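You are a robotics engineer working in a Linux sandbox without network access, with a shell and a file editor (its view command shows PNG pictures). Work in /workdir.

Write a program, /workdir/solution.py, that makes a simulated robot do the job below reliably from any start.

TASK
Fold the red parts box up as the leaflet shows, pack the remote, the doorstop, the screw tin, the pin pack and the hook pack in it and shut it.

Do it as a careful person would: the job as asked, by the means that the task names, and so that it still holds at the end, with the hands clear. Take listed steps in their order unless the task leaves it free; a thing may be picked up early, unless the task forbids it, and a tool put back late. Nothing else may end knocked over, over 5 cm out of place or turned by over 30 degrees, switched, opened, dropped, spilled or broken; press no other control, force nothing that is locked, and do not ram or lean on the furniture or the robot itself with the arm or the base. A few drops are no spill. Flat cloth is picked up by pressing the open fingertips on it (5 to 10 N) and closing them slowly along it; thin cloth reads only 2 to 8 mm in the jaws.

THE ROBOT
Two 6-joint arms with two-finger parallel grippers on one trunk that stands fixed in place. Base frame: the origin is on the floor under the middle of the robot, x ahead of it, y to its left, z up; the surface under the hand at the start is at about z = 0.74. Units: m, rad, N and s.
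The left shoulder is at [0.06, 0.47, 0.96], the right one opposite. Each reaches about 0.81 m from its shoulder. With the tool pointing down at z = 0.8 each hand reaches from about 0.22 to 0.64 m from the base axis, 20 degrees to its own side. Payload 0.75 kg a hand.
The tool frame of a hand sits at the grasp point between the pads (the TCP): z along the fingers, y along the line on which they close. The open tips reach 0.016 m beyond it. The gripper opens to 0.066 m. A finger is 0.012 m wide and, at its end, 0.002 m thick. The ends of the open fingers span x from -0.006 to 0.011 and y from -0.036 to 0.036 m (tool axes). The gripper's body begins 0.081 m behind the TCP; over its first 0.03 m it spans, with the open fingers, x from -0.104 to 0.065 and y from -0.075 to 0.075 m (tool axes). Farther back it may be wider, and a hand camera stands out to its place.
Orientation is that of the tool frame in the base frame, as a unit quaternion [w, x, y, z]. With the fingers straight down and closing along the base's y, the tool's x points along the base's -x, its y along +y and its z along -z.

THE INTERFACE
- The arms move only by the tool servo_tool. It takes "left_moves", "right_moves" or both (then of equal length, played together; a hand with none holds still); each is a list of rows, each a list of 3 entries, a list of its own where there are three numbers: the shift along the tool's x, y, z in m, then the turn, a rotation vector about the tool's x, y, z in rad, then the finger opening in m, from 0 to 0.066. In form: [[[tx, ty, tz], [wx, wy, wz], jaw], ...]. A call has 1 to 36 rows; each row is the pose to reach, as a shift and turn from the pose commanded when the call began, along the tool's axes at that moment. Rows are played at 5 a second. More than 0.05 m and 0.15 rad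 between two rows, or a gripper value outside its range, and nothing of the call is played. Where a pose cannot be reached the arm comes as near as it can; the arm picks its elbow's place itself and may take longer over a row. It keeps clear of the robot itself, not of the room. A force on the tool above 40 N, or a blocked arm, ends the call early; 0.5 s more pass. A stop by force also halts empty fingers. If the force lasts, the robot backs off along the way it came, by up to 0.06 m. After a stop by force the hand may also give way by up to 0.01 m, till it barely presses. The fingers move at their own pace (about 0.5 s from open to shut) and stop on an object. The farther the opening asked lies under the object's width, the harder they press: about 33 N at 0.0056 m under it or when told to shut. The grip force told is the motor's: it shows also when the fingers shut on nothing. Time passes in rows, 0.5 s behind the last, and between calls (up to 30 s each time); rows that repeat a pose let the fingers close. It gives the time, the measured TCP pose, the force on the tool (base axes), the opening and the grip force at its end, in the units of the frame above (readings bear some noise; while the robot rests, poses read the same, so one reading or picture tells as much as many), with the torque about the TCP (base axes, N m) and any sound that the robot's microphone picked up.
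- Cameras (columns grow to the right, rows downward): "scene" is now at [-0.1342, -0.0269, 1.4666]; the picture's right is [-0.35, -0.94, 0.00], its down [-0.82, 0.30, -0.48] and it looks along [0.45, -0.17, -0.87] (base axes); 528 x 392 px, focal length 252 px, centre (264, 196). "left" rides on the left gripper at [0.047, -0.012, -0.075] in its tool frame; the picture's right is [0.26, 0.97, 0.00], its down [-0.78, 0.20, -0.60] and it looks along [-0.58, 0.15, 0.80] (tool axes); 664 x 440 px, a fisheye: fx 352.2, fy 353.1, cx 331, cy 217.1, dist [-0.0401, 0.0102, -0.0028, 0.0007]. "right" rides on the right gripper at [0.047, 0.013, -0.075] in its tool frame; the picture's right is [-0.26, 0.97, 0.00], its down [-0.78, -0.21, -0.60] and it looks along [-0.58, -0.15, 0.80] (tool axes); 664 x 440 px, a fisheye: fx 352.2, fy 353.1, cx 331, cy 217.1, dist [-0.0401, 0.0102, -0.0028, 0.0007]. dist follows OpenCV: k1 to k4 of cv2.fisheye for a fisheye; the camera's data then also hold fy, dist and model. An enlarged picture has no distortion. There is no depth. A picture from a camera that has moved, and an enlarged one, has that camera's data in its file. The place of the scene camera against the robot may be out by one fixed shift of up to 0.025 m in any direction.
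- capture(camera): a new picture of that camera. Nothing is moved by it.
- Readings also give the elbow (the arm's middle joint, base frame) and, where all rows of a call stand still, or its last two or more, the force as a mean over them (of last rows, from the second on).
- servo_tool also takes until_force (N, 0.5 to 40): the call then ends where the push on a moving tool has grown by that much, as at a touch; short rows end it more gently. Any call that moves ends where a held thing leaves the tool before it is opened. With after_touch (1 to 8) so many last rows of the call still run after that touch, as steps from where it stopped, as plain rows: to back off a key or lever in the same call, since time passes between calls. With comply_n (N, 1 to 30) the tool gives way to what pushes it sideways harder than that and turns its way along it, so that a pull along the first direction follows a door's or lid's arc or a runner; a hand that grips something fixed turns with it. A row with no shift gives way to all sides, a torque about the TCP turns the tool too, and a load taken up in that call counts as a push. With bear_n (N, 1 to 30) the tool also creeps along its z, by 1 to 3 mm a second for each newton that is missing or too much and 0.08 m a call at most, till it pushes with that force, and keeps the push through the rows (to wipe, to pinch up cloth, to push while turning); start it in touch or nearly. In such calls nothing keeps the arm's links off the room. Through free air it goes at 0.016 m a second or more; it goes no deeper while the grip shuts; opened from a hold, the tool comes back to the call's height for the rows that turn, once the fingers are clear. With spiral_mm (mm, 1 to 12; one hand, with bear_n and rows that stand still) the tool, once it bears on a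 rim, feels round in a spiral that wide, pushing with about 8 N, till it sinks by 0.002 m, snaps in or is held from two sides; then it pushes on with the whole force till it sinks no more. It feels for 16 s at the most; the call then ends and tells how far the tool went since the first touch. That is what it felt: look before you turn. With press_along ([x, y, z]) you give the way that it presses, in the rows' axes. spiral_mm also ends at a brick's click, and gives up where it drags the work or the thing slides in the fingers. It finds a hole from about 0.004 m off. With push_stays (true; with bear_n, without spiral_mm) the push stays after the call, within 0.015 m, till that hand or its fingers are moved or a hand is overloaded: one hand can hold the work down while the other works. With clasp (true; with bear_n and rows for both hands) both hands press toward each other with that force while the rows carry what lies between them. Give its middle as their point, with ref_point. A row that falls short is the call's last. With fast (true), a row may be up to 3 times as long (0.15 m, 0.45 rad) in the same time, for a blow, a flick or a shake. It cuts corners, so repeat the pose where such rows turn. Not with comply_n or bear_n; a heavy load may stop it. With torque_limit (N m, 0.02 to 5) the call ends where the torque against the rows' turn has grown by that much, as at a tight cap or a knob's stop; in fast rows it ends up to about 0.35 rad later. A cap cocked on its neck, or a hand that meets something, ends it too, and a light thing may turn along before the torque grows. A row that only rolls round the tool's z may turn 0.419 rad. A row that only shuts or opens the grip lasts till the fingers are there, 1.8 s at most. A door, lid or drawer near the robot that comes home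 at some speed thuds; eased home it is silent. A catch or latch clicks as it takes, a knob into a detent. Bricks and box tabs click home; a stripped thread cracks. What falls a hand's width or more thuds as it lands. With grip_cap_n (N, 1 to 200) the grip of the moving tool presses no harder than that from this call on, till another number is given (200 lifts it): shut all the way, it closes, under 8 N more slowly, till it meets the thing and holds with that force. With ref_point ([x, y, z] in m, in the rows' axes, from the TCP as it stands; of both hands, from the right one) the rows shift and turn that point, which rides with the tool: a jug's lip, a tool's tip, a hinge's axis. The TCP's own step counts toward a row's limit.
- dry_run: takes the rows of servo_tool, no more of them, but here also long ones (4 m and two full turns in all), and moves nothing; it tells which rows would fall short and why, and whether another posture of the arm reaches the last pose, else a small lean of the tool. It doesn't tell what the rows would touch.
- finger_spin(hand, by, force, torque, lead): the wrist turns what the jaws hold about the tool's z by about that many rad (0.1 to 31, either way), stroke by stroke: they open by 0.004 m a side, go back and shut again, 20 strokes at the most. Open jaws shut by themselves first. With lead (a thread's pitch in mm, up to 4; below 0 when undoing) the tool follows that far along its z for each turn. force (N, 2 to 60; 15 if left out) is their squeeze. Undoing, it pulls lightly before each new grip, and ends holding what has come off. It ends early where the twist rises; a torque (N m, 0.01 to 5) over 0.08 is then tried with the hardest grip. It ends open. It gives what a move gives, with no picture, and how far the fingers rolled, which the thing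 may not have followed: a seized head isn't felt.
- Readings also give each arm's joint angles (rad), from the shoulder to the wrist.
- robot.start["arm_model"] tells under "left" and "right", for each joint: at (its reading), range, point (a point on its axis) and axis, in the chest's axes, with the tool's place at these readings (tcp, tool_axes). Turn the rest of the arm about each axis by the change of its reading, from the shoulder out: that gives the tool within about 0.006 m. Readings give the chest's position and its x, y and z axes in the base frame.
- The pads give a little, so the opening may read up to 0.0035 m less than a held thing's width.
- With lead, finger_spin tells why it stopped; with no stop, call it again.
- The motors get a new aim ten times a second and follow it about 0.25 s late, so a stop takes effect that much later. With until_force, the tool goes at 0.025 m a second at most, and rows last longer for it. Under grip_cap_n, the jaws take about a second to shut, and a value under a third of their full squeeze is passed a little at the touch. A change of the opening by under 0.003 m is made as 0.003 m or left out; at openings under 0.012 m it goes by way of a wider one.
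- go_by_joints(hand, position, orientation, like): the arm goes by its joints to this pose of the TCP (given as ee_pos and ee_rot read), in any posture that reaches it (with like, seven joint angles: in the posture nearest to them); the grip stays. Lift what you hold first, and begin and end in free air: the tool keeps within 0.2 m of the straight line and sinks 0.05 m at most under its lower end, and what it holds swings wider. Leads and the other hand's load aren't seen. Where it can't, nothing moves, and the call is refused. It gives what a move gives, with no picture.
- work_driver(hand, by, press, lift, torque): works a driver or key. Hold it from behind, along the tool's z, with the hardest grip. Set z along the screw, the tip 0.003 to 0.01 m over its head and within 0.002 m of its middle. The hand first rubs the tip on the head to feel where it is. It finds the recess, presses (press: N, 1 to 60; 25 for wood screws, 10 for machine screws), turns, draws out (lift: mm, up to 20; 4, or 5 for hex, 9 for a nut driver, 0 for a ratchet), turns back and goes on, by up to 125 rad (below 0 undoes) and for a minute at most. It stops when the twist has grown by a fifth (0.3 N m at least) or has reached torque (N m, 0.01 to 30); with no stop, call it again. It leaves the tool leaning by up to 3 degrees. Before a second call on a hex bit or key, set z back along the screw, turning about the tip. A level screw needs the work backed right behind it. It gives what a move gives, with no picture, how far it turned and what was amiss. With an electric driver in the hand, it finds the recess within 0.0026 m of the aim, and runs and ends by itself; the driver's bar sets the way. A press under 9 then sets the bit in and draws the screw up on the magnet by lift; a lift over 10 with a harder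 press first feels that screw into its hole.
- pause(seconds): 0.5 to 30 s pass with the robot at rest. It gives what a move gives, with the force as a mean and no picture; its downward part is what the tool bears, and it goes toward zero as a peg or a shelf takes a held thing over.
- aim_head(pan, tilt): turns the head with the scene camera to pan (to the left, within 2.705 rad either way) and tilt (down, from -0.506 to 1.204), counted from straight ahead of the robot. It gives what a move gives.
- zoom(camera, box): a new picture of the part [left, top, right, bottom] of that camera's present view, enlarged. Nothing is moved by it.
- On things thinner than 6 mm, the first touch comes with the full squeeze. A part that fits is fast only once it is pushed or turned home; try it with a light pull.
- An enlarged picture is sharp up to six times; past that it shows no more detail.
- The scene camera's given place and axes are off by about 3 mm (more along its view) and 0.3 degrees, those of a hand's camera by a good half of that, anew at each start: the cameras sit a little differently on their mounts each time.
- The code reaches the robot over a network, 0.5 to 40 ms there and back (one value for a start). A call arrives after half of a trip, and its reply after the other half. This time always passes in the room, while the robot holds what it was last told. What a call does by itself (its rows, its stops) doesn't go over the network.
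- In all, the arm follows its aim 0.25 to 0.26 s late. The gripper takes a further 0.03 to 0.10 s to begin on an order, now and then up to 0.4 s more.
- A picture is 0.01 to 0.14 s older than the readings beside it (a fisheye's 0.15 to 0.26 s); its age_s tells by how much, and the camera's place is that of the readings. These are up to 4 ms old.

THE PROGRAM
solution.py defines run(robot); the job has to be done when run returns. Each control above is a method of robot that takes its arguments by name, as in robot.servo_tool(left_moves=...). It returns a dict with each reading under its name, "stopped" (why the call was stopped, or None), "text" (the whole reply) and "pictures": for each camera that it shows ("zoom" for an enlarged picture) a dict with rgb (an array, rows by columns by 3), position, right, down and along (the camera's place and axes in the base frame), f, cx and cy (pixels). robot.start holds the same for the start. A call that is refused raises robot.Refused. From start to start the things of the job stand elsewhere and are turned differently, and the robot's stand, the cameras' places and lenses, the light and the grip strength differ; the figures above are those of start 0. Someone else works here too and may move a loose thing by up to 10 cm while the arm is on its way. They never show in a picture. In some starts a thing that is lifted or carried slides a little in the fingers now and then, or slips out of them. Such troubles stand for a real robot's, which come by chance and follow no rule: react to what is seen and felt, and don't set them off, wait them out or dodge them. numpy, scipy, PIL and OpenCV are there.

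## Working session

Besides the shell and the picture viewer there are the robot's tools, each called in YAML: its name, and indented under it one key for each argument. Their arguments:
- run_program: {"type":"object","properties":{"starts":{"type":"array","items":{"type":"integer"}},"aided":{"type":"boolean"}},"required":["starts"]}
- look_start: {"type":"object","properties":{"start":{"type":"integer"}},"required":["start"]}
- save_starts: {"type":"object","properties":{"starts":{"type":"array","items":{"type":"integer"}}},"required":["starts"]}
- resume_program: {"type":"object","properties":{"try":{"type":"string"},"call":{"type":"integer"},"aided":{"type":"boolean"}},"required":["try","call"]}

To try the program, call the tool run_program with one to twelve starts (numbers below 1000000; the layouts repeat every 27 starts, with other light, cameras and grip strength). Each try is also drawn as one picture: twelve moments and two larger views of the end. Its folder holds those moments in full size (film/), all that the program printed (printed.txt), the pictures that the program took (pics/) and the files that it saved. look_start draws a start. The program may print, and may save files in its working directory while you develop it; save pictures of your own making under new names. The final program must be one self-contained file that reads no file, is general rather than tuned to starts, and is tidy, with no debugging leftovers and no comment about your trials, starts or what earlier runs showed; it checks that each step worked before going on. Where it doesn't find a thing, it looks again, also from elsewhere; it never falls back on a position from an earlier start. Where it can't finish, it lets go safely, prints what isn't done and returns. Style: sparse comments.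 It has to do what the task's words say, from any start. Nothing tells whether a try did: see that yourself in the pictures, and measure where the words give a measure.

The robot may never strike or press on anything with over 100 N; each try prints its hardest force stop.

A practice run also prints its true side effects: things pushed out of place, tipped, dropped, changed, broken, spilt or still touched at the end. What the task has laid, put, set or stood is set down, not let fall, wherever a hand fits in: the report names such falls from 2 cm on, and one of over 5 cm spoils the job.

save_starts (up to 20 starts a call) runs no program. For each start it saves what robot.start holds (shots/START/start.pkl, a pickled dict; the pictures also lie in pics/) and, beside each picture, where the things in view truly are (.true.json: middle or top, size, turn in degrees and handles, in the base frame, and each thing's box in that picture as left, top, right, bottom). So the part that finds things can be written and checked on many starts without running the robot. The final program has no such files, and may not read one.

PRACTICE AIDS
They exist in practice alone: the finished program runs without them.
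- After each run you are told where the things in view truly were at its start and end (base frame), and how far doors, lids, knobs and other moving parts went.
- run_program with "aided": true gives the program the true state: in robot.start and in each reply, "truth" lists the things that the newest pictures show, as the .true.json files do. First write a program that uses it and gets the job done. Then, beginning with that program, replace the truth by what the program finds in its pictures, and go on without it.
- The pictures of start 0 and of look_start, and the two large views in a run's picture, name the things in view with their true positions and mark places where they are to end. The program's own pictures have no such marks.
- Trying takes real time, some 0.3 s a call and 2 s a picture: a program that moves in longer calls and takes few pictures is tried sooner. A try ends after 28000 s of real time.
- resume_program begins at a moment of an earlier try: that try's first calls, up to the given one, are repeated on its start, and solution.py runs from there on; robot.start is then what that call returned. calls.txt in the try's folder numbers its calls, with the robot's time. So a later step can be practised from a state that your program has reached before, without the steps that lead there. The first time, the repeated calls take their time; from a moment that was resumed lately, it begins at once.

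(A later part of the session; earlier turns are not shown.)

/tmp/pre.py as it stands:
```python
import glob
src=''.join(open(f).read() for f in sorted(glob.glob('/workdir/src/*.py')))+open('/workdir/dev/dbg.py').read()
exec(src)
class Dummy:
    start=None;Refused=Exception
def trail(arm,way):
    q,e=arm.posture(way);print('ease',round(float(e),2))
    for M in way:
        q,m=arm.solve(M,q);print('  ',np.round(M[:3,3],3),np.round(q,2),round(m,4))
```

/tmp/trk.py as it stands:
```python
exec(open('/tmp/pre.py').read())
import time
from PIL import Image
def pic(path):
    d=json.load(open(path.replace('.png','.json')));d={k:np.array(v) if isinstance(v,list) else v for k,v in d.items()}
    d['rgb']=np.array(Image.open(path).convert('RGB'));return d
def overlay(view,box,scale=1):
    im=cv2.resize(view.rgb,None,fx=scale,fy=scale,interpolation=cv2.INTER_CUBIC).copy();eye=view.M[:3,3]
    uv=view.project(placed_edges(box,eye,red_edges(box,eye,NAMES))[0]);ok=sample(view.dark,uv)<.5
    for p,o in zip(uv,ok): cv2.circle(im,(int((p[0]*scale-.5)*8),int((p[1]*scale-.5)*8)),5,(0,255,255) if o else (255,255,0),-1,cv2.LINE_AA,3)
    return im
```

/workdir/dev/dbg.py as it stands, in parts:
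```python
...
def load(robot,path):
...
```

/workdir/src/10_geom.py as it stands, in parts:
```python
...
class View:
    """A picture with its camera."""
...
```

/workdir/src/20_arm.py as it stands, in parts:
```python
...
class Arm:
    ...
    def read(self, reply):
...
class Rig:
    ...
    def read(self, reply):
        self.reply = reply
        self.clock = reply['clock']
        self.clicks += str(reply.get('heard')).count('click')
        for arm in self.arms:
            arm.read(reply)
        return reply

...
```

run_program:
  starts: [0,2,6,7,10,12,13,15,18,19]
  aided: true

```text
start 0: the program ran to its end; ended at 14 s after 21 calls; force stops 0; side effects: none; picture: runs/057_start0/film.png
truly, at the start (base frame, m): red parts box middle [0.371, -0.194, 0.741], turned 179.0 degrees; remote middle [0.322, 0.057, 0.749], turned 100.0 degrees; red parts box inside top [0.371, -0.196, 0.743], turned 179.0 degrees; doorstop middle [0.388, 0.147, 0.751], turned 12.0 degrees; screw tin middle [0.625, 0.1, 0.75], turned -81.0 degrees; pin pack middle [0.607, -0.073, 0.75], turned 15.0 degrees; hook pack middle [0.515, 0.073, 0.75], turned 151.0 degrees; top hub middle [0.33, 0.24, 0.756], turned 90.0 degrees; new brake middle [0.44, 0.24, 0.756], turned 90.0 degrees; red parts box inner wall middle [0.372, -0.017, 0.741], turned to -0.0 degrees (shut 90.0, open 0.0); narrow film roll middle [0.54, 0.24, 0.79], turned 90.0 degrees; red parts box wall top middle [0.372, -0.046, 0.741], turned to -0.0 degrees (shut 90.0, open 0.0); tension knob middle [0.33, 0.33, 0.752], turned 90.0 degrees; red parts box right side middle [0.242, -0.193, 0.741], turned to 0.0 degrees (shut 90.0, open 0.0); red parts box front wall middle [0.372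, -0.076, 0.741], turned to -0.0 degrees (shut 90.0, open 0.0); red parts box right front ear middle [0.244, -0.076, 0.741], turned to -0.0 degrees (shut 90.0, open 0.0)
truly, at the end (base frame, m): red parts box middle [0.371, -0.194, 0.741], turned 179.0 degrees; remote middle [0.322, 0.057, 0.749], turned 100.0 degrees; red parts box inside top [0.371, -0.196, 0.743], turned 179.0 degrees; doorstop middle [0.388, 0.147, 0.751], turned 12.0 degrees; screw tin middle [0.625, 0.1, 0.75], turned -81.0 degrees; pin pack middle [0.607, -0.073, 0.75], turned 15.0 degrees; hook pack middle [0.515, 0.073, 0.75], turned 151.0 degrees; new brake middle [0.44, 0.24, 0.756], turned 90.0 degrees; top hub middle [0.33, 0.24, 0.756], turned 90.0 degrees; narrow film roll middle [0.54, 0.24, 0.79], turned 90.0 degrees; red parts box inner wall middle [0.372, -0.017, 0.741], turned to -0.0 degrees (shut 90.0, open 0.0); tension knob middle [0.33, 0.33, 0.752], turned 90.0 degrees; red parts box wall top middle [0.372, -0.046, 0.741], turned to -0.0 degrees (shut 90.0, open 0.0); film dispenser stand middle [0.455, 0.375, 0.817], turned -90.0 degrees; red parts box front wall middle [0.372, -0.076, 0.741], turned to -0.0 degrees (shut 90.0, open 0.0); red parts box left front ear middle [0.5, -0.078, 0.741], turned to -0.0 degrees (shut 90.0, open 0.0)
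truly, parts that move: red parts box inner wall turns from 90 (shut) to 0 (open) degrees: -0 at the start, -0 to -0 on the way, -0 at the end; red parts box wall top turns from 90 (shut) to 0 (open) degrees: -0 at the start, -0 to -0 on the way, -0 at the end; red parts box right side turns from 90 (shut) to 0 (open) degrees: 0 at the start, 0 to 0 on the way, 0 at the end; red parts box front wall turns from 90 (shut) to 0 (open) degrees: -0 at the start, -0 to -0 on the way, -0 at the end; red parts box right front ear turns from 90 (shut) to 0 (open) degrees: -0 at the start, -0 to -0 on the way, -0 at the end; red parts box back wall turns from 90 (shut) to 0 (open) degrees: -0 at the start, -0 to -0 on the way, -0 at the end; red parts box right back ear turns from 90 (shut) to 0 (open) degrees: 0 at the start, 0 to 0 on the way, 0 at the end; red parts box lid flap turns from 90 (shut) to 0 (open) degrees: 0 at the start, 0 to 0 on the way, 0 at the end

start 2: the program ran to its end; ended at 14 s after 21 calls; force stops 0; side effects: none; picture: runs/057_start2/film.png
truly, at the start (base frame, m): red parts box middle [0.479, -0.279, 0.741], turned -159.0 degrees; remote middle [0.372, 0.155, 0.749], turned -91.0 degrees; red parts box inside top [0.48, -0.28, 0.743], turned -159.0 degrees; doorstop middle [0.327, 0.054, 0.751], turned 68.0 degrees; screw tin middle [0.451, 0.076, 0.75], turned -73.0 degrees; pin pack middle [0.559, 0.039, 0.75], turned 17.0 degrees; hook pack middle [0.541, 0.14, 0.75], turned -101.0 degrees; top hub middle [0.33, 0.24, 0.756], turned 90.0 degrees; new brake middle [0.44, 0.24, 0.756], turned 90.0 degrees; narrow film roll middle [0.54, 0.24, 0.79], turned 90.0 degrees; tension knob middle [0.33, 0.33,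 0.752], turned 90.0 degrees; red parts box right front ear middle [0.318, -0.214, 0.741], turned to -0.0 degrees (shut 90.0, open 0.0); red parts box inner wall middle [0.417, -0.112, 0.741], turned to -0.0 degrees (shut 90.0, open 0.0); red parts box wall top middle [0.427, -0.14, 0.741], turned to -0.0 degrees (shut 90.0, open 0.0); red parts box front wall middle [0.438, -0.168, 0.741], turned to -0.0 degrees (shut 90.0, open 0.0); film dispenser stand middle [0.455, 0.375, 0.817], turned -90.0 degrees
truly, at the end (base frame, m): red parts box middle [0.479, -0.279, 0.741], turned -159.0 degrees; remote middle [0.372, 0.155, 0.749], turned -91.0 degrees; red parts box inside top [0.48, -0.28, 0.743], turned -159.0 degrees; doorstop middle [0.327, 0.054, 0.751], turned 68.0 degrees; screw tin middle [0.451, 0.076, 0.75], turned -73.0 degrees; pin pack middle [0.559, 0.039, 0.75], turned 17.0 degrees; hook pack middle [0.541, 0.14, 0.75], turned -101.0 degrees; top hub middle [0.33, 0.24, 0.756], turned 90.0 degrees; red parts box inner wall middle [0.417, -0.112, 0.741], turned to -0.0 degrees (shut 90.0, open 0.0); new brake middle [0.44, 0.24, 0.756], turned 90.0 degrees; red parts box wall top middle [0.427, -0.14, 0.741], turned to -0.0 degrees (shut 90.0, open 0.0); red parts box front wall middle [0.438, -0.168, 0.741], turned to -0.0 degrees (shut 90.0, open 0.0); narrow film roll middle [0.54, 0.24, 0.79], turned 90.0 degrees; tension knob middle [0.33, 0.33, 0.752], turned 90.0 degrees; red parts box right front ear middle [0.318, -0.214, 0.741], turned to -0.0 degrees (shut 90.0, open 0.0); red parts box left front ear middle [0.558, -0.124, 0.741], turned to -0.0 degrees (shut 90.0, open 0.0)
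truly, parts that move: red parts box right front ear turns from 90 (shut) to 0 (open) degrees: -0 at the start, -0 to -0 on the way, -0 at the end; red parts box inner wall turns from 90 (shut) to 0 (open) degrees: -0 at the start, -0 to -0 on the way, -0 at the end; red parts box wall top turns from 90 (shut) to 0 (open) degrees: -0 at the start, -0 to -0 on the way, -0 at the end; red parts box front wall turns from 90 (shut) to 0 (open) degrees: -0 at the start, -0 to -0 on the way, -0 at the end; red parts box right side turns from 90 (shut) to 0 (open) degrees: 0 at the start, 0 to 0 on the way, 0 at the end; red parts box left front ear turns from 90 (shut) to 0 (open) degrees: -0 at the start, -0 to -0 on the way, -0 at the end; red parts box right lid wing turns from 90 (shut) to 0 (open) degrees: 0 at the start, 0 to 0 on the way, 0 at the end; red parts box right back ear turns from 90 (shut) to 0 (open) degrees: 0 at the start, 0 to 0 on the way, 0 at the end

start 6: the program ran to its end; ended at 13 s after 21 calls; force stops 0; side effects: none; picture: runs/057_start6/film.png
truly, at the start (base frame, m): red parts box middle [0.394, -0.233, 0.741], turned 178.0 degrees; remote middle [0.376, 0.029, 0.749], turned -72.0 degrees; red parts box inside top [0.394, -0.235, 0.743], turned 178.0 degrees; doorstop middle [0.314, 0.13, 0.751], turned -163.0 degrees; screw tin middle [0.523, -0.004, 0.75], turned -79.0 degrees; pin pack middle [0.577, 0.129, 0.75], turned -131.0 degrees; hook pack middle [0.461, 0.136, 0.75], turned 111.0 degrees; red parts box front wall middle [0.397, -0.115, 0.741], turned to -0.0 degrees (shut 90.0, open 0.0); top hub middle [0.33, 0.24, 0.756], turned 90.0 degrees; new brake middle [0.44, 0.24, 0.756], turned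 90.0 degrees; red parts box wall top middle [0.398, -0.085, 0.741], turned to -0.0 degrees (shut 90.0, open 0.0); narrow film roll middle [0.54, 0.24, 0.79], turned 90.0 degrees; red parts box right side middle [0.266, -0.23, 0.741], turned to 0.0 degrees (shut 90.0, open 0.0); red parts box inner wall middle [0.399, -0.056, 0.741], turned to -0.0 degrees (shut 90.0, open 0.0); red parts box right front ear middle [0.269, -0.112, 0.741], turned to -0.0 degrees (shut 90.0, open 0.0); red parts box left side middle [0.522, -0.237, 0.741], turned to 0.0 degrees (shut 90.0, open 0.0)
truly, at the end (base frame, m): red parts box middle [0.394, -0.233, 0.741], turned 178.0 degrees; remote middle [0.376, 0.029, 0.749], turned -72.0 degrees; red parts box inside top [0.394, -0.235, 0.743], turned 178.0 degrees; doorstop middle [0.314, 0.13, 0.751], turned -163.0 degrees; screw tin middle [0.523, -0.004, 0.75], turned -79.0 degrees; pin pack middle [0.577, 0.129, 0.75], turned -131.0 degrees; hook pack middle [0.461, 0.136, 0.75], turned 111.0 degrees; top hub middle [0.33, 0.24, 0.756], turned 90.0 degrees; new brake middle [0.44, 0.24, 0.756], turned 90.0 degrees; tension knob middle [0.33, 0.33, 0.752], turned 90.0 degrees; red parts box inner wall middle [0.399, -0.056, 0.741], turned to -0.0 degrees (shut 90.0, open 0.0); red parts box wall top middle [0.398, -0.085, 0.741], turned to -0.0 degrees (shut 90.0, open 0.0); narrow film roll middle [0.54, 0.24, 0.79], turned 90.0 degrees; red parts box right front ear middle [0.269, -0.112, 0.741], turned to -0.0 degrees (shut 90.0, open 0.0); red parts box front wall middle [0.397, -0.115, 0.741], turned to -0.0 degrees (shut 90.0, open 0.0); film dispenser stand middle [0.455, 0.375, 0.817], turned -90.0 degrees
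truly, parts that move: red parts box front wall turns from 90 (shut) to 0 (open) degrees: -0 at the start, -0 to -0 on the way, -0 at the end; red parts box wall top turns from 90 (shut) to 0 (open) degrees: -0 at the start, -0 to -0 on the way, -0 at the end; red parts box right side turns from 90 (shut) to 0 (open) degrees: 0 at the start, 0 to 0 on the way, 0 at the end; red parts box inner wall turns from 90 (shut) to 0 (open) degrees: -0 at the start, -0 to -0 on the way, -0 at the end; red parts box right front ear turns from 90 (shut) to 0 (open) degrees: -0 at the start, -0 to -0 on the way, -0 at the end; red parts box left side turns from 90 (shut) to 0 (open) degrees: 0 at the start, 0 to 0 on the way, 0 at the end; red parts box left front ear turns from 90 (shut) to 0 (open) degrees: -0 at the start, -0 to -0 on the way, -0 at the end; red parts box back wall turns from 90 (shut) to 0 (open) degrees: -0 at the start, -0 to -0 on the way, -0 at the end

start 7: the program ran to its end; ended at 14 s after 21 calls; force stops 0; side effects: none; picture: runs/057_start7/film.png
truly, at the start (base frame, m): red parts box middle [0.433, -0.193, 0.741], turned 151.0 degrees; remote middle [0.595, 0.131, 0.749], turned -15.0 degrees; red parts box inside top [0.432, -0.195, 0.743], turned 151.0 degrees; doorstop middle [0.311, 0.135, 0.751], turned 155.0 degrees; screw tin middle [0.62, 0.257, 0.75], turned 70.0 degrees; pin pack middle [0.4, 0.256, 0.75], turned -98.0 degrees; hook pack middle [0.494, 0.098, 0.75], turned -113.0 degrees; red parts box right side middle [0.32, -0.131, 0.741], turned to 0.0 degrees (shut 90.0, open 0.0); red parts box right front ear middle [0.377, -0.029, 0.741], turned to -0.0 degrees (shut 90.0, open 0.0); red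 parts box front wall middle [0.49, -0.09, 0.741], turned to -0.0 degrees (shut 90.0, open 0.0); red parts box right back ear middle [0.264, -0.234, 0.741], turned to 0.0 degrees (shut 90.0, open 0.0); red parts box wall top middle [0.504, -0.064, 0.741], turned to -0.0 degrees (shut 90.0, open 0.0); red parts box inner wall middle [0.518, -0.038, 0.741], turned to -0.0 degrees (shut 90.0, open 0.0); red parts box back wall middle [0.375, -0.297, 0.741], turned to -0.0 degrees (shut 90.0, open 0.0); top hub middle [0.33, 0.34, 0.756], turned 90.0 degrees; new brake middle [0.44, 0.34, 0.756], turned 90.0 degrees
truly, at the end (base frame, m): red parts box middle [0.433, -0.193, 0.741], turned 151.0 degrees; remote middle [0.595, 0.131, 0.749], turned -15.0 degrees; red parts box inside top [0.432, -0.195, 0.743], turned 151.0 degrees; doorstop middle [0.311, 0.135, 0.751], turned 155.0 degrees; screw tin middle [0.62, 0.257, 0.75], turned 70.0 degrees; pin pack middle [0.4, 0.256, 0.75], turned -98.0 degrees; hook pack middle [0.494, 0.098, 0.75], turned -113.0 degrees; red parts box right front ear middle [0.377, -0.029, 0.741], turned to -0.0 degrees (shut 90.0, open 0.0); top hub middle [0.33, 0.34, 0.756], turned 90.0 degrees; new brake middle [0.44, 0.34, 0.756], turned 90.0 degrees; red parts box right side middle [0.32, -0.131, 0.741], turned to 0.0 degrees (shut 90.0, open 0.0); red parts box inner wall middle [0.518, -0.038, 0.741], turned to -0.0 degrees (shut 90.0, open 0.0); red parts box wall top middle [0.504, -0.064, 0.741], turned to -0.0 degrees (shut 90.0, open 0.0); narrow film roll middle [0.54, 0.34, 0.79], turned 90.0 degrees; tension knob middle [0.33, 0.43, 0.752], turned 90.0 degrees; red parts box front wall middle [0.49, -0.09, 0.741], turned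 to -0.0 degrees (shut 90.0, open 0.0)
truly, parts that move: red parts box right side turns from 90 (shut) to 0 (open) degrees: 0 at the start, 0 to 0 on the way, 0 at the end; red parts box right front ear turns from 90 (shut) to 0 (open) degrees: -0 at the start, -0 to -0 on the way, -0 at the end; red parts box front wall turns from 90 (shut) to 0 (open) degrees: -0 at the start, -0 to -0 on the way, -0 at the end; red parts box right back ear turns from 90 (shut) to 0 (open) degrees: 0 at the start, 0 to 0 on the way, 0 at the end; red parts box wall top turns from 90 (shut) to 0 (open) degrees: -0 at the start, -0 to -0 on the way, -0 at the end; red parts box inner wall turns from 90 (shut) to 0 (open) degrees: -0 at the start, -0 to -0 on the way, -0 at the end; red parts box back wall turns from 90 (shut) to 0 (open) degrees: -0 at the start, -0 to -0 on the way, -0 at the end; red parts box lid flap turns from 90 (shut) to 0 (open) degrees: 0 at the start, 0 to 0 on the way, 0 at the end

start 10: the program ran to its end; ended at 13 s after 21 calls; force stops 0; side effects: none; picture: runs/057_start10/film.png
truly, at the start (base frame, m): red parts box middle [0.356, -0.216, 0.741], turned 167.0 degrees; remote middle [0.293, 0.172, 0.749], turned -17.0 degrees; red parts box inside top [0.356, -0.217, 0.743], turned 167.0 degrees; doorstop middle [0.582, 0.17, 0.751], turned -54.0 degrees; screw tin middle [0.379, 0.085, 0.75], turned 68.0 degrees; pin pack middle [0.447, 0.21, 0.75], turned -157.0 degrees; hook pack middle [0.49, 0.029, 0.75], turned 15.0 degrees; narrow film roll middle [0.49, 0.29, 0.79], turned 90.0 degrees; top hub middle [0.28, 0.29, 0.756], turned 90.0 degrees; new brake middle [0.39, 0.29, 0.756], turned 90.0 degrees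; tension knob middle [0.28, 0.38, 0.752], turned 90.0 degrees; red parts box right front ear middle [0.259, -0.072, 0.741], turned to -0.0 degrees (shut 90.0, open 0.0); red parts box right side middle [0.232, -0.186, 0.741], turned to 0.0 degrees (shut 90.0, open 0.0); film dispenser stand middle [0.405, 0.425, 0.817], turned -90.0 degrees; red parts box front wall middle [0.383, -0.101, 0.741], turned to -0.0 degrees (shut 90.0, open 0.0); red parts box wall top middle [0.39, -0.072, 0.741], turned to -0.0 degrees (shut 90.0, open 0.0)
truly, at the end (base frame, m): red parts box middle [0.356, -0.216, 0.741], turned 167.0 degrees; remote middle [0.293, 0.172, 0.749], turned -17.0 degrees; red parts box inside top [0.356, -0.217, 0.743], turned 167.0 degrees; doorstop middle [0.582, 0.17, 0.751], turned -54.0 degrees; screw tin middle [0.379, 0.085, 0.75], turned 68.0 degrees; pin pack middle [0.447, 0.21, 0.75], turned -157.0 degrees; hook pack middle [0.49, 0.029, 0.75], turned 15.0 degrees; narrow film roll middle [0.49, 0.29, 0.79], turned 90.0 degrees; new brake middle [0.39, 0.29, 0.756], turned 90.0 degrees; dispenser leaflet middle [0.759, 0.425, 0.873], turned -90.0 degrees; red parts box inner wall middle [0.397, -0.043, 0.741], turned to -0.0 degrees (shut 90.0, open 0.0); film dispenser stand middle [0.405, 0.425, 0.817], turned -90.0 degrees; red parts box wall top middle [0.39, -0.072, 0.741], turned to -0.0 degrees (shut 90.0, open 0.0); red parts box left front ear middle [0.508, -0.131, 0.741], turned to -0.0 degrees (shut 90.0, open 0.0); top hub middle [0.28, 0.29, 0.756], turned 90.0 degrees; red parts box lid flap middle [0.279, -0.547, 0.741], turned to 0.0 degrees (shut 90.0, open 0.0)
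truly, parts that move: red parts box right front ear turns from 90 (shut) to 0 (open) degrees: -0 at the start, -0 to -0 on the way, -0 at the end; red parts box right side turns from 90 (shut) to 0 (open) degrees: 0 at the start, 0 to 0 on the way, 0 at the end; red parts box front wall turns from 90 (shut) to 0 (open) degrees: -0 at the start, -0 to -0 on the way, -0 at the end; red parts box wall top turns from 90 (shut) to 0 (open) degrees: -0 at the start, -0 to -0 on the way, -0 at the end; red parts box inner wall turns from 90 (shut) to 0 (open) degrees: -0 at the start, -0 to -0 on the way, -0 at the end; red parts box lid flap turns from 90 (shut) to 0 (open) degrees: 0 at the start, 0 to 0 on the way, 0 at the end; red parts box lid turns from 90 (shut) to 0 (open) degrees: 0 at the start, 0 to 0 on the way, 0 at the end; red parts box left lid wing turns from 90 (shut) to 0 (open) degrees: 0 at the start, 0 to 0 on the way, 0 at the end

start 12: the program ran to its end; ended at 14 s after 21 calls; force stops 0; side effects: none; picture: runs/057_start12/film.png
truly, at the start (base frame, m): red parts box middle [0.418, -0.253, 0.741], turned -163.0 degrees; remote middle [0.297, 0.019, 0.749], turned 177.0 degrees; red parts box inside top [0.418, -0.254, 0.743], turned -163.0 degrees; doorstop middle [0.416, 0.183, 0.751], turned 86.0 degrees; screw tin middle [0.432, 0.058, 0.75], turned -60.0 degrees; pin pack middle [0.627, 0.17, 0.75], turned 33.0 degrees; hook pack middle [0.594, -0.039, 0.75], turned 46.0 degrees; red parts box right front ear middle [0.262, -0.177, 0.741], turned to -0.0 degrees (shut 90.0, open 0.0); red parts box front wall middle [0.384, -0.139, 0.741], turned to -0.0 degrees (shut 90.0, open 0.0); red parts box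 wall top middle [0.376, -0.111, 0.741], turned to -0.0 degrees (shut 90.0, open 0.0); red parts box inner wall middle [0.367, -0.083, 0.741], turned to -0.0 degrees (shut 90.0, open 0.0); red parts box right side middle [0.295, -0.289, 0.741], turned to 0.0 degrees (shut 90.0, open 0.0); top hub middle [0.33, 0.29, 0.756], turned 90.0 degrees; red parts box left front ear middle [0.507, -0.103, 0.741], turned to -0.0 degrees (shut 90.0, open 0.0); red parts box left side middle [0.541, -0.216, 0.741], turned to 0.0 degrees (shut 90.0, open 0.0); red parts box right back ear middle [0.329, -0.402, 0.741], turned to 0.0 degrees (shut 90.0, open 0.0)
truly, at the end (base frame, m): red parts box middle [0.418, -0.253, 0.741], turned -163.0 degrees; remote middle [0.297, 0.019, 0.749], turned 177.0 degrees; red parts box inside top [0.418, -0.254, 0.743], turned -163.0 degrees; doorstop middle [0.416, 0.183, 0.751], turned 86.0 degrees; screw tin middle [0.432, 0.058, 0.75], turned -60.0 degrees; pin pack middle [0.627, 0.17, 0.75], turned 33.0 degrees; hook pack middle [0.594, -0.039, 0.75], turned 46.0 degrees; new brake middle [0.44, 0.29, 0.756], turned 90.0 degrees; narrow film roll middle [0.54, 0.29, 0.79], turned 90.0 degrees; top hub middle [0.33, 0.29, 0.756], turned 90.0 degrees; tension knob middle [0.33, 0.38, 0.752], turned 90.0 degrees; film dispenser stand middle [0.455, 0.425, 0.817], turned -90.0 degrees; red parts box inner wall middle [0.367, -0.083, 0.741], turned to -0.0 degrees (shut 90.0, open 0.0); red parts box wall top middle [0.376, -0.111, 0.741], turned to -0.0 degrees (shut 90.0, open 0.0); red parts box left front ear middle [0.507, -0.103, 0.741], turned to -0.0 degrees (shut 90.0, open 0.0); worn brake middle [0.33, 0.475, 0.756], turned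 90.0 degrees
truly, parts that move: red parts box right front ear turns from 90 (shut) to 0 (open) degrees: -0 at the start, -0 to -0 on the way, -0 at the end; red parts box front wall turns from 90 (shut) to 0 (open) degrees: -0 at the start, -0 to -0 on the way, -0 at the end; red parts box wall top turns from 90 (shut) to 0 (open) degrees: -0 at the start, -0 to -0 on the way, -0 at the end; red parts box inner wall turns from 90 (shut) to 0 (open) degrees: -0 at the start, -0 to -0 on the way, -0 at the end; red parts box right side turns from 90 (shut) to 0 (open) degrees: 0 at the start, 0 to 0 on the way, 0 at the end; red parts box left front ear turns from 90 (shut) to 0 (open) degrees: -0 at the start, -0 to -0 on the way, -0 at the end; red parts box left side turns from 90 (shut) to 0 (open) degrees: 0 at the start, 0 to 0 on the way, 0 at the end; red parts box right back ear turns from 90 (shut) to 0 (open) degrees: 0 at the start, 0 to 0 on the way, 0 at the end

start 13: the program ran to its end; ended at 15 s after 21 calls; force stops 0; side effects: none; picture: runs/057_start13/film.png
truly, at the start (base frame, m): red parts box middle [0.445, -0.2, 0.741], turned -171.0 degrees; remote middle [0.354, 0.087, 0.749], turned -68.0 degrees; red parts box inside top [0.445, -0.201, 0.743], turned -171.0 degrees; doorstop middle [0.452, 0.225, 0.751], turned -2.0 degrees; screw tin middle [0.318, 0.218, 0.75], turned -68.0 degrees; pin pack middle [0.649, 0.207, 0.75], turned 161.0 degrees; hook pack middle [0.54, 0.141, 0.75], turned 48.0 degrees; top hub middle [0.33, 0.34, 0.756], turned 90.0 degrees; new brake middle [0.44, 0.34, 0.756], turned 90.0 degrees; narrow film roll middle [0.54, 0.34, 0.79], turned 90.0 degrees; red parts box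 right front ear middle [0.299, -0.105, 0.741], turned to -0.0 degrees (shut 90.0, open 0.0); red parts box inner wall middle [0.416, -0.025, 0.741], turned to -0.0 degrees (shut 90.0, open 0.0); tension knob middle [0.33, 0.43, 0.752], turned 90.0 degrees; red parts box wall top middle [0.421, -0.054, 0.741], turned to -0.0 degrees (shut 90.0, open 0.0); red parts box front wall middle [0.426, -0.083, 0.741], turned to -0.0 degrees (shut 90.0, open 0.0); red parts box right side middle [0.319, -0.221, 0.741], turned to 0.0 degrees (shut 90.0, open 0.0)
truly, at the end (base frame, m): red parts box middle [0.445, -0.2, 0.741], turned -171.0 degrees; remote middle [0.354, 0.087, 0.749], turned -68.0 degrees; red parts box inside top [0.445, -0.201, 0.743], turned -171.0 degrees; doorstop middle [0.452, 0.225, 0.751], turned -2.0 degrees; screw tin middle [0.318, 0.218, 0.75], turned -68.0 degrees; pin pack middle [0.649, 0.207, 0.75], turned 161.0 degrees; hook pack middle [0.54, 0.141, 0.75], turned 48.0 degrees; narrow film roll middle [0.54, 0.34, 0.79], turned 90.0 degrees; new brake middle [0.44, 0.34, 0.756], turned 90.0 degrees; top hub middle [0.33, 0.34, 0.756], turned 90.0 degrees; tension knob middle [0.33, 0.43, 0.752], turned 90.0 degrees; film dispenser stand middle [0.455, 0.475, 0.817], turned -90.0 degrees; red parts box inner wall middle [0.416, -0.025, 0.741], turned to -0.0 degrees (shut 90.0, open 0.0); red parts box wall top middle [0.421, -0.054, 0.741], turned to -0.0 degrees (shut 90.0, open 0.0); red parts box left front ear middle [0.552, -0.063, 0.741], turned to -0.0 degrees (shut 90.0, open 0.0); red parts box front wall middle [0.426, -0.083, 0.741], turned to -0.0 degrees (shut 90.0, open 0.0)
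truly, parts that move: red parts box right front ear turns from 90 (shut) to 0 (open) degrees: -0 at the start, -0 to -0 on the way, -0 at the end; red parts box inner wall turns from 90 (shut) to 0 (open) degrees: -0 at the start, -0 to -0 on the way, -0 at the end; red parts box wall top turns from 90 (shut) to 0 (open) degrees: -0 at the start, -0 to -0 on the way, -0 at the end; red parts box front wall turns from 90 (shut) to 0 (open) degrees: -0 at the start, -0 to -0 on the way, -0 at the end; red parts box right side turns from 90 (shut) to 0 (open) degrees: 0 at the start, 0 to 0 on the way, 0 at the end; red parts box right lid wing turns from 90 (shut) to 0 (open) degrees: 0 at the start, 0 to 0 on the way, 0 at the end; red parts box lid flap turns from 90 (shut) to 0 (open) degrees: 0 at the start, 0 to 0 on the way, 0 at the end; red parts box lid turns from 90 (shut) to 0 (open) degrees: 0 at the start, 0 to 0 on the way, 0 at the end

start 15: the program ran to its end; ended at 14 s after 21 calls; force stops 0; side effects: none; picture: runs/057_start15/film.png
truly, at the start (base frame, m): red parts box middle [0.435, -0.284, 0.741], turned 143.0 degrees; remote middle [0.366, 0.078, 0.749], turned 167.0 degrees; red parts box inside top [0.434, -0.285, 0.743], turned 143.0 degrees; doorstop middle [0.465, 0.172, 0.751], turned 0.0 degrees; screw tin middle [0.57, 0.025, 0.75], turned -168.0 degrees; pin pack middle [0.511, 0.102, 0.75], turned 74.0 degrees; hook pack middle [0.488, -0.013, 0.75], turned 13.0 degrees; top hub middle [0.28, 0.24, 0.756], turned 90.0 degrees; new brake middle [0.39, 0.24, 0.756], turned 90.0 degrees; red parts box right side middle [0.333, -0.206, 0.741], turned to 0.0 degrees (shut 90.0, open 0.0); narrow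 film roll middle [0.49, 0.24, 0.79], turned 90.0 degrees; red parts box right back ear middle [0.262, -0.299, 0.741], turned to 0.0 degrees (shut 90.0, open 0.0); red parts box right front ear middle [0.404, -0.113, 0.741], turned to -0.0 degrees (shut 90.0, open 0.0); red parts box back wall middle [0.363, -0.378, 0.741], turned to -0.0 degrees (shut 90.0, open 0.0); red parts box front wall middle [0.507, -0.19, 0.741], turned to -0.0 degrees (shut 90.0, open 0.0); red parts box wall top middle [0.525, -0.166, 0.741], turned to -0.0 degrees (shut 90.0, open 0.0)
truly, at the end (base frame, m): red parts box middle [0.435, -0.284, 0.741], turned 143.0 degrees; remote middle [0.366, 0.078, 0.749], turned 167.0 degrees; red parts box inside top [0.434, -0.285, 0.743], turned 143.0 degrees; doorstop middle [0.465, 0.172, 0.751], turned 0.0 degrees; screw tin middle [0.57, 0.025, 0.75], turned -168.0 degrees; pin pack middle [0.511, 0.102, 0.75], turned 74.0 degrees; hook pack middle [0.488, -0.013, 0.75], turned 13.0 degrees; narrow film roll middle [0.49, 0.24, 0.79], turned 90.0 degrees; new brake middle [0.39, 0.24, 0.756], turned 90.0 degrees; top hub middle [0.28, 0.24, 0.756], turned 90.0 degrees; film dispenser stand middle [0.405, 0.375, 0.817], turned -90.0 degrees; tension knob middle [0.28, 0.33, 0.752], turned 90.0 degrees; red parts box right front ear middle [0.404, -0.113, 0.741], turned to -0.0 degrees (shut 90.0, open 0.0); worn brake middle [0.28, 0.425, 0.756], turned 90.0 degrees; red parts box inner wall middle [0.543, -0.143, 0.741], turned to -0.0 degrees (shut 90.0, open 0.0); red parts box lid flap middle [0.229, -0.554, 0.741], turned to 0.0 degrees (shut 90.0, open 0.0)
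truly, parts that move: red parts box right side turns from 90 (shut) to 0 (open) degrees: 0 at the start, 0 to 0 on the way, 0 at the end; red parts box right back ear turns from 90 (shut) to 0 (open) degrees: 0 at the start, 0 to 0 on the way, 0 at the end; red parts box right front ear turns from 90 (shut) to 0 (open) degrees: -0 at the start, -0 to -0 on the way, -0 at the end; red parts box back wall turns from 90 (shut) to 0 (open) degrees: -0 at the start, -0 to -0 on the way, -0 at the end; red parts box front wall turns from 90 (shut) to 0 (open) degrees: -0 at the start, -0 to -0 on the way, -0 at the end; red parts box wall top turns from 90 (shut) to 0 (open) degrees: -0 at the start, -0 to -0 on the way, -0 at the end; red parts box inner wall turns from 90 (shut) to 0 (open) degrees: -0 at the start, -0 to -0 on the way, -0 at the end; red parts box lid flap turns from 90 (shut) to 0 (open) degrees: 0 at the start, 0 to 0 on the way, 0 at the end

start 18: the program ran to its end; ended at 15 s after 21 calls; force stops 0; side effects: none; picture: runs/057_start18/film.png
truly, at the start (base frame, m): red parts box middle [0.394, -0.109, 0.741], turned -171.0 degrees; remote middle [0.321, 0.144, 0.749], turned -87.0 degrees; red parts box inside top [0.395, -0.111, 0.743], turned -171.0 degrees; doorstop middle [0.32, 0.279, 0.751], turned 89.0 degrees; screw tin middle [0.442, 0.254, 0.75], turned -158.0 degrees; pin pack middle [0.629, 0.226, 0.75], turned 93.0 degrees; hook pack middle [0.568, 0.143, 0.75], turned -130.0 degrees; narrow film roll middle [0.49, 0.39, 0.79], turned 90.0 degrees; red parts box right front ear middle [0.249, -0.014, 0.741], turned to -0.0 degrees (shut 90.0, open 0.0); red parts box right side middle [0.268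, -0.13, 0.741], turned to 0.0 degrees (shut 90.0, open 0.0); new brake middle [0.39, 0.39, 0.756], turned 90.0 degrees; red parts box inner wall middle [0.366, 0.066, 0.741], turned to -0.0 degrees (shut 90.0, open 0.0); red parts box front wall middle [0.375, 0.008, 0.741], turned to -0.0 degrees (shut 90.0, open 0.0); top hub middle [0.28, 0.39, 0.756], turned 90.0 degrees; red parts box wall top middle [0.37, 0.037, 0.741], turned to -0.0 degrees (shut 90.0, open 0.0); red parts box right back ear middle [0.287, -0.246, 0.741], turned to 0.0 degrees (shut 90.0, open 0.0)
truly, at the end (base frame, m): red parts box middle [0.394, -0.109, 0.741], turned -171.0 degrees; remote middle [0.321, 0.144, 0.749], turned -87.0 degrees; red parts box inside top [0.395, -0.111, 0.743], turned -171.0 degrees; doorstop middle [0.32, 0.279, 0.751], turned 89.0 degrees; screw tin middle [0.442, 0.254, 0.75], turned -158.0 degrees; pin pack middle [0.629, 0.226, 0.75], turned 93.0 degrees; hook pack middle [0.568, 0.143, 0.75], turned -130.0 degrees; top hub middle [0.28, 0.39, 0.756], turned 90.0 degrees; new brake middle [0.39, 0.39, 0.756], turned 90.0 degrees; narrow film roll middle [0.49, 0.39, 0.79], turned 90.0 degrees; tension knob middle [0.28, 0.48, 0.752], turned 90.0 degrees; red parts box inner wall middle [0.366, 0.066, 0.741], turned to -0.0 degrees (shut 90.0, open 0.0); red parts box wall top middle [0.37, 0.037, 0.741], turned to -0.0 degrees (shut 90.0, open 0.0); film dispenser stand middle [0.405, 0.525, 0.817], turned -90.0 degrees; red parts box front wall middle [0.375, 0.008, 0.741], turned to -0.0 degrees (shut 90.0, open 0.0); red parts box right front ear middle [0.249, -0.014, 0.741], turned to -0.0 degrees (shut 90.0, open 0.0)
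truly, parts that move: red parts box right front ear turns from 90 (shut) to 0 (open) degrees: -0 at the start, -0 to -0 on the way, -0 at the end; red parts box right side turns from 90 (shut) to 0 (open) degrees: 0 at the start, 0 to 0 on the way, 0 at the end; red parts box inner wall turns from 90 (shut) to 0 (open) degrees: -0 at the start, -0 to -0 on the way, -0 at the end; red parts box front wall turns from 90 (shut) to 0 (open) degrees: -0 at the start, -0 to -0 on the way, -0 at the end; red parts box wall top turns from 90 (shut) to 0 (open) degrees: -0 at the start, -0 to -0 on the way, -0 at the end; red parts box right back ear turns from 90 (shut) to 0 (open) degrees: 0 at the start, 0 to 0 on the way, 0 at the end; red parts box lid flap turns from 90 (shut) to 0 (open) degrees: 0 at the start, 0 to 0 on the way, 0 at the end; red parts box right lid wing turns from 90 (shut) to 0 (open) degrees: 0 at the start, 0 to 0 on the way, 0 at the end

start 19: the program ran to its end; ended at 14 s after 21 calls; force stops 0; side effects: none; picture: runs/057_start19/film.png
truly, at the start (base frame, m): red parts box middle [0.441, -0.247, 0.741], turned 169.0 degrees; remote middle [0.45, 0.066, 0.749], turned -110.0 degrees; red parts box inside top [0.441, -0.248, 0.743], turned 169.0 degrees; doorstop middle [0.382, 0.22, 0.751], turned -3.0 degrees; screw tin middle [0.588, 0.097, 0.75], turned -43.0 degrees; pin pack middle [0.325, -0.024, 0.75], turned -90.0 degrees; hook pack middle [0.528, 0.203, 0.75], turned 85.0 degrees; red parts box right side middle [0.315, -0.221, 0.741], turned to 0.0 degrees (shut 90.0, open 0.0); red parts box right front ear middle [0.339, -0.106, 0.741], turned to -0.0 degrees (shut 90.0, open 0.0); red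 parts box front wall middle [0.464, -0.131, 0.741], turned to -0.0 degrees (shut 90.0, open 0.0); red parts box wall top middle [0.47, -0.101, 0.741], turned to -0.0 degrees (shut 90.0, open 0.0); red parts box right back ear middle [0.292, -0.336, 0.741], turned to 0.0 degrees (shut 90.0, open 0.0); red parts box inner wall middle [0.476, -0.073, 0.741], turned to -0.0 degrees (shut 90.0, open 0.0); top hub middle [0.38, 0.29, 0.756], turned 90.0 degrees; red parts box back wall middle [0.417, -0.362, 0.741], turned to -0.0 degrees (shut 90.0, open 0.0); red parts box left side middle [0.566, -0.272, 0.741], turned to 0.0 degrees (shut 90.0, open 0.0)
truly, at the end (base frame, m): red parts box middle [0.441, -0.247, 0.741], turned 169.0 degrees; remote middle [0.45, 0.066, 0.749], turned -110.0 degrees; red parts box inside top [0.441, -0.248, 0.743], turned 169.0 degrees; doorstop middle [0.382, 0.22, 0.751], turned -3.0 degrees; screw tin middle [0.588, 0.097, 0.75], turned -43.0 degrees; pin pack middle [0.325, -0.024, 0.75], turned -90.0 degrees; hook pack middle [0.528, 0.203, 0.75], turned 85.0 degrees; top hub middle [0.38, 0.29, 0.756], turned 90.0 degrees; new brake middle [0.49, 0.29, 0.756], turned 90.0 degrees; tension knob middle [0.38, 0.38, 0.752], turned 90.0 degrees; narrow film roll middle [0.59, 0.29, 0.79], turned 90.0 degrees; film dispenser stand middle [0.505, 0.425, 0.817], turned -90.0 degrees; worn brake middle [0.38, 0.475, 0.756], turned 90.0 degrees; red parts box inner wall middle [0.476, -0.073, 0.741], turned to -0.0 degrees (shut 90.0, open 0.0); red parts box lid flap middle [0.373, -0.58, 0.741], turned to 0.0 degrees (shut 90.0, open 0.0); red parts box right front ear middle [0.339, -0.106, 0.741], turned to -0.0 degrees (shut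 90.0, open 0.0)
truly, parts that move: red parts box right side turns from 90 (shut) to 0 (open) degrees: 0 at the start, 0 to 0 on the way, 0 at the end; red parts box right front ear turns from 90 (shut) to 0 (open) degrees: -0 at the start, -0 to -0 on the way, -0 at the end; red parts box front wall turns from 90 (shut) to 0 (open) degrees: -0 at the start, -0 to -0 on the way, -0 at the end; red parts box wall top turns from 90 (shut) to 0 (open) degrees: -0 at the start, -0 to -0 on the way, -0 at the end; red parts box right back ear turns from 90 (shut) to 0 (open) degrees: 0 at the start, 0 to 0 on the way, 0 at the end; red parts box inner wall turns from 90 (shut) to 0 (open) degrees: -0 at the start, -0 to -0 on the way, -0 at the end; red parts box back wall turns from 90 (shut) to 0 (open) degrees: -0 at the start, -0 to -0 on the way, -0 at the end; red parts box left side turns from 90 (shut) to 0 (open) degrees: 0 at the start, 0 to 0 on the way, 0 at the end
```

```bash
cd /workdir && cat >> /tmp/trk.py <<'E'
def mkview(d):
    M=d['M'];p=dict(rgb=d['rgb'],position=M[:3,3],right=M[:3,0],down=M[:3,1],along=M[:3,2],f=d['f'][0],fy=d['f'][1],cx=d['c'][0],cy=d['c'][1])
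    if d['k'] is not None: p.update(model='fisheye',dist=d['k'])
    v=View(p);v.given=d.get('given');return v
STARTS=[0,2,6,7,10,12,13,15,18,19]
def data(s): return pickle.load(open(f'/workdir/runs/057_start{s}/data.pkl','rb'))
E
python3 - <<'E'
exec(open('/tmp/trk.py').read())
rows=[]
for s in (0,7,10,12,13,18,19):
    d=data(s);row=[]
    for n in('remote','doorstop','screw tin','pin pack','hook pack','top hub'):
        im=d['close'][n]['rgb'];w=260 if n=='remote' else 200;row.append(im[96:296,264-w//2:264+w//2])
    row.append(cv2.resize(d['area']['rgb'],(270,200),interpolation=cv2.INTER_AREA))
    row.append(cv2.resize(list(d['hand'].values())[0]['rgb'],(302,200),interpolation=cv2.INTER_AREA))
    rows.append(np.hstack(row))
cv2.imwrite('/tmp/m.png',np.vstack(rows)[...,::-1])
E
```

```text
(no output)
```

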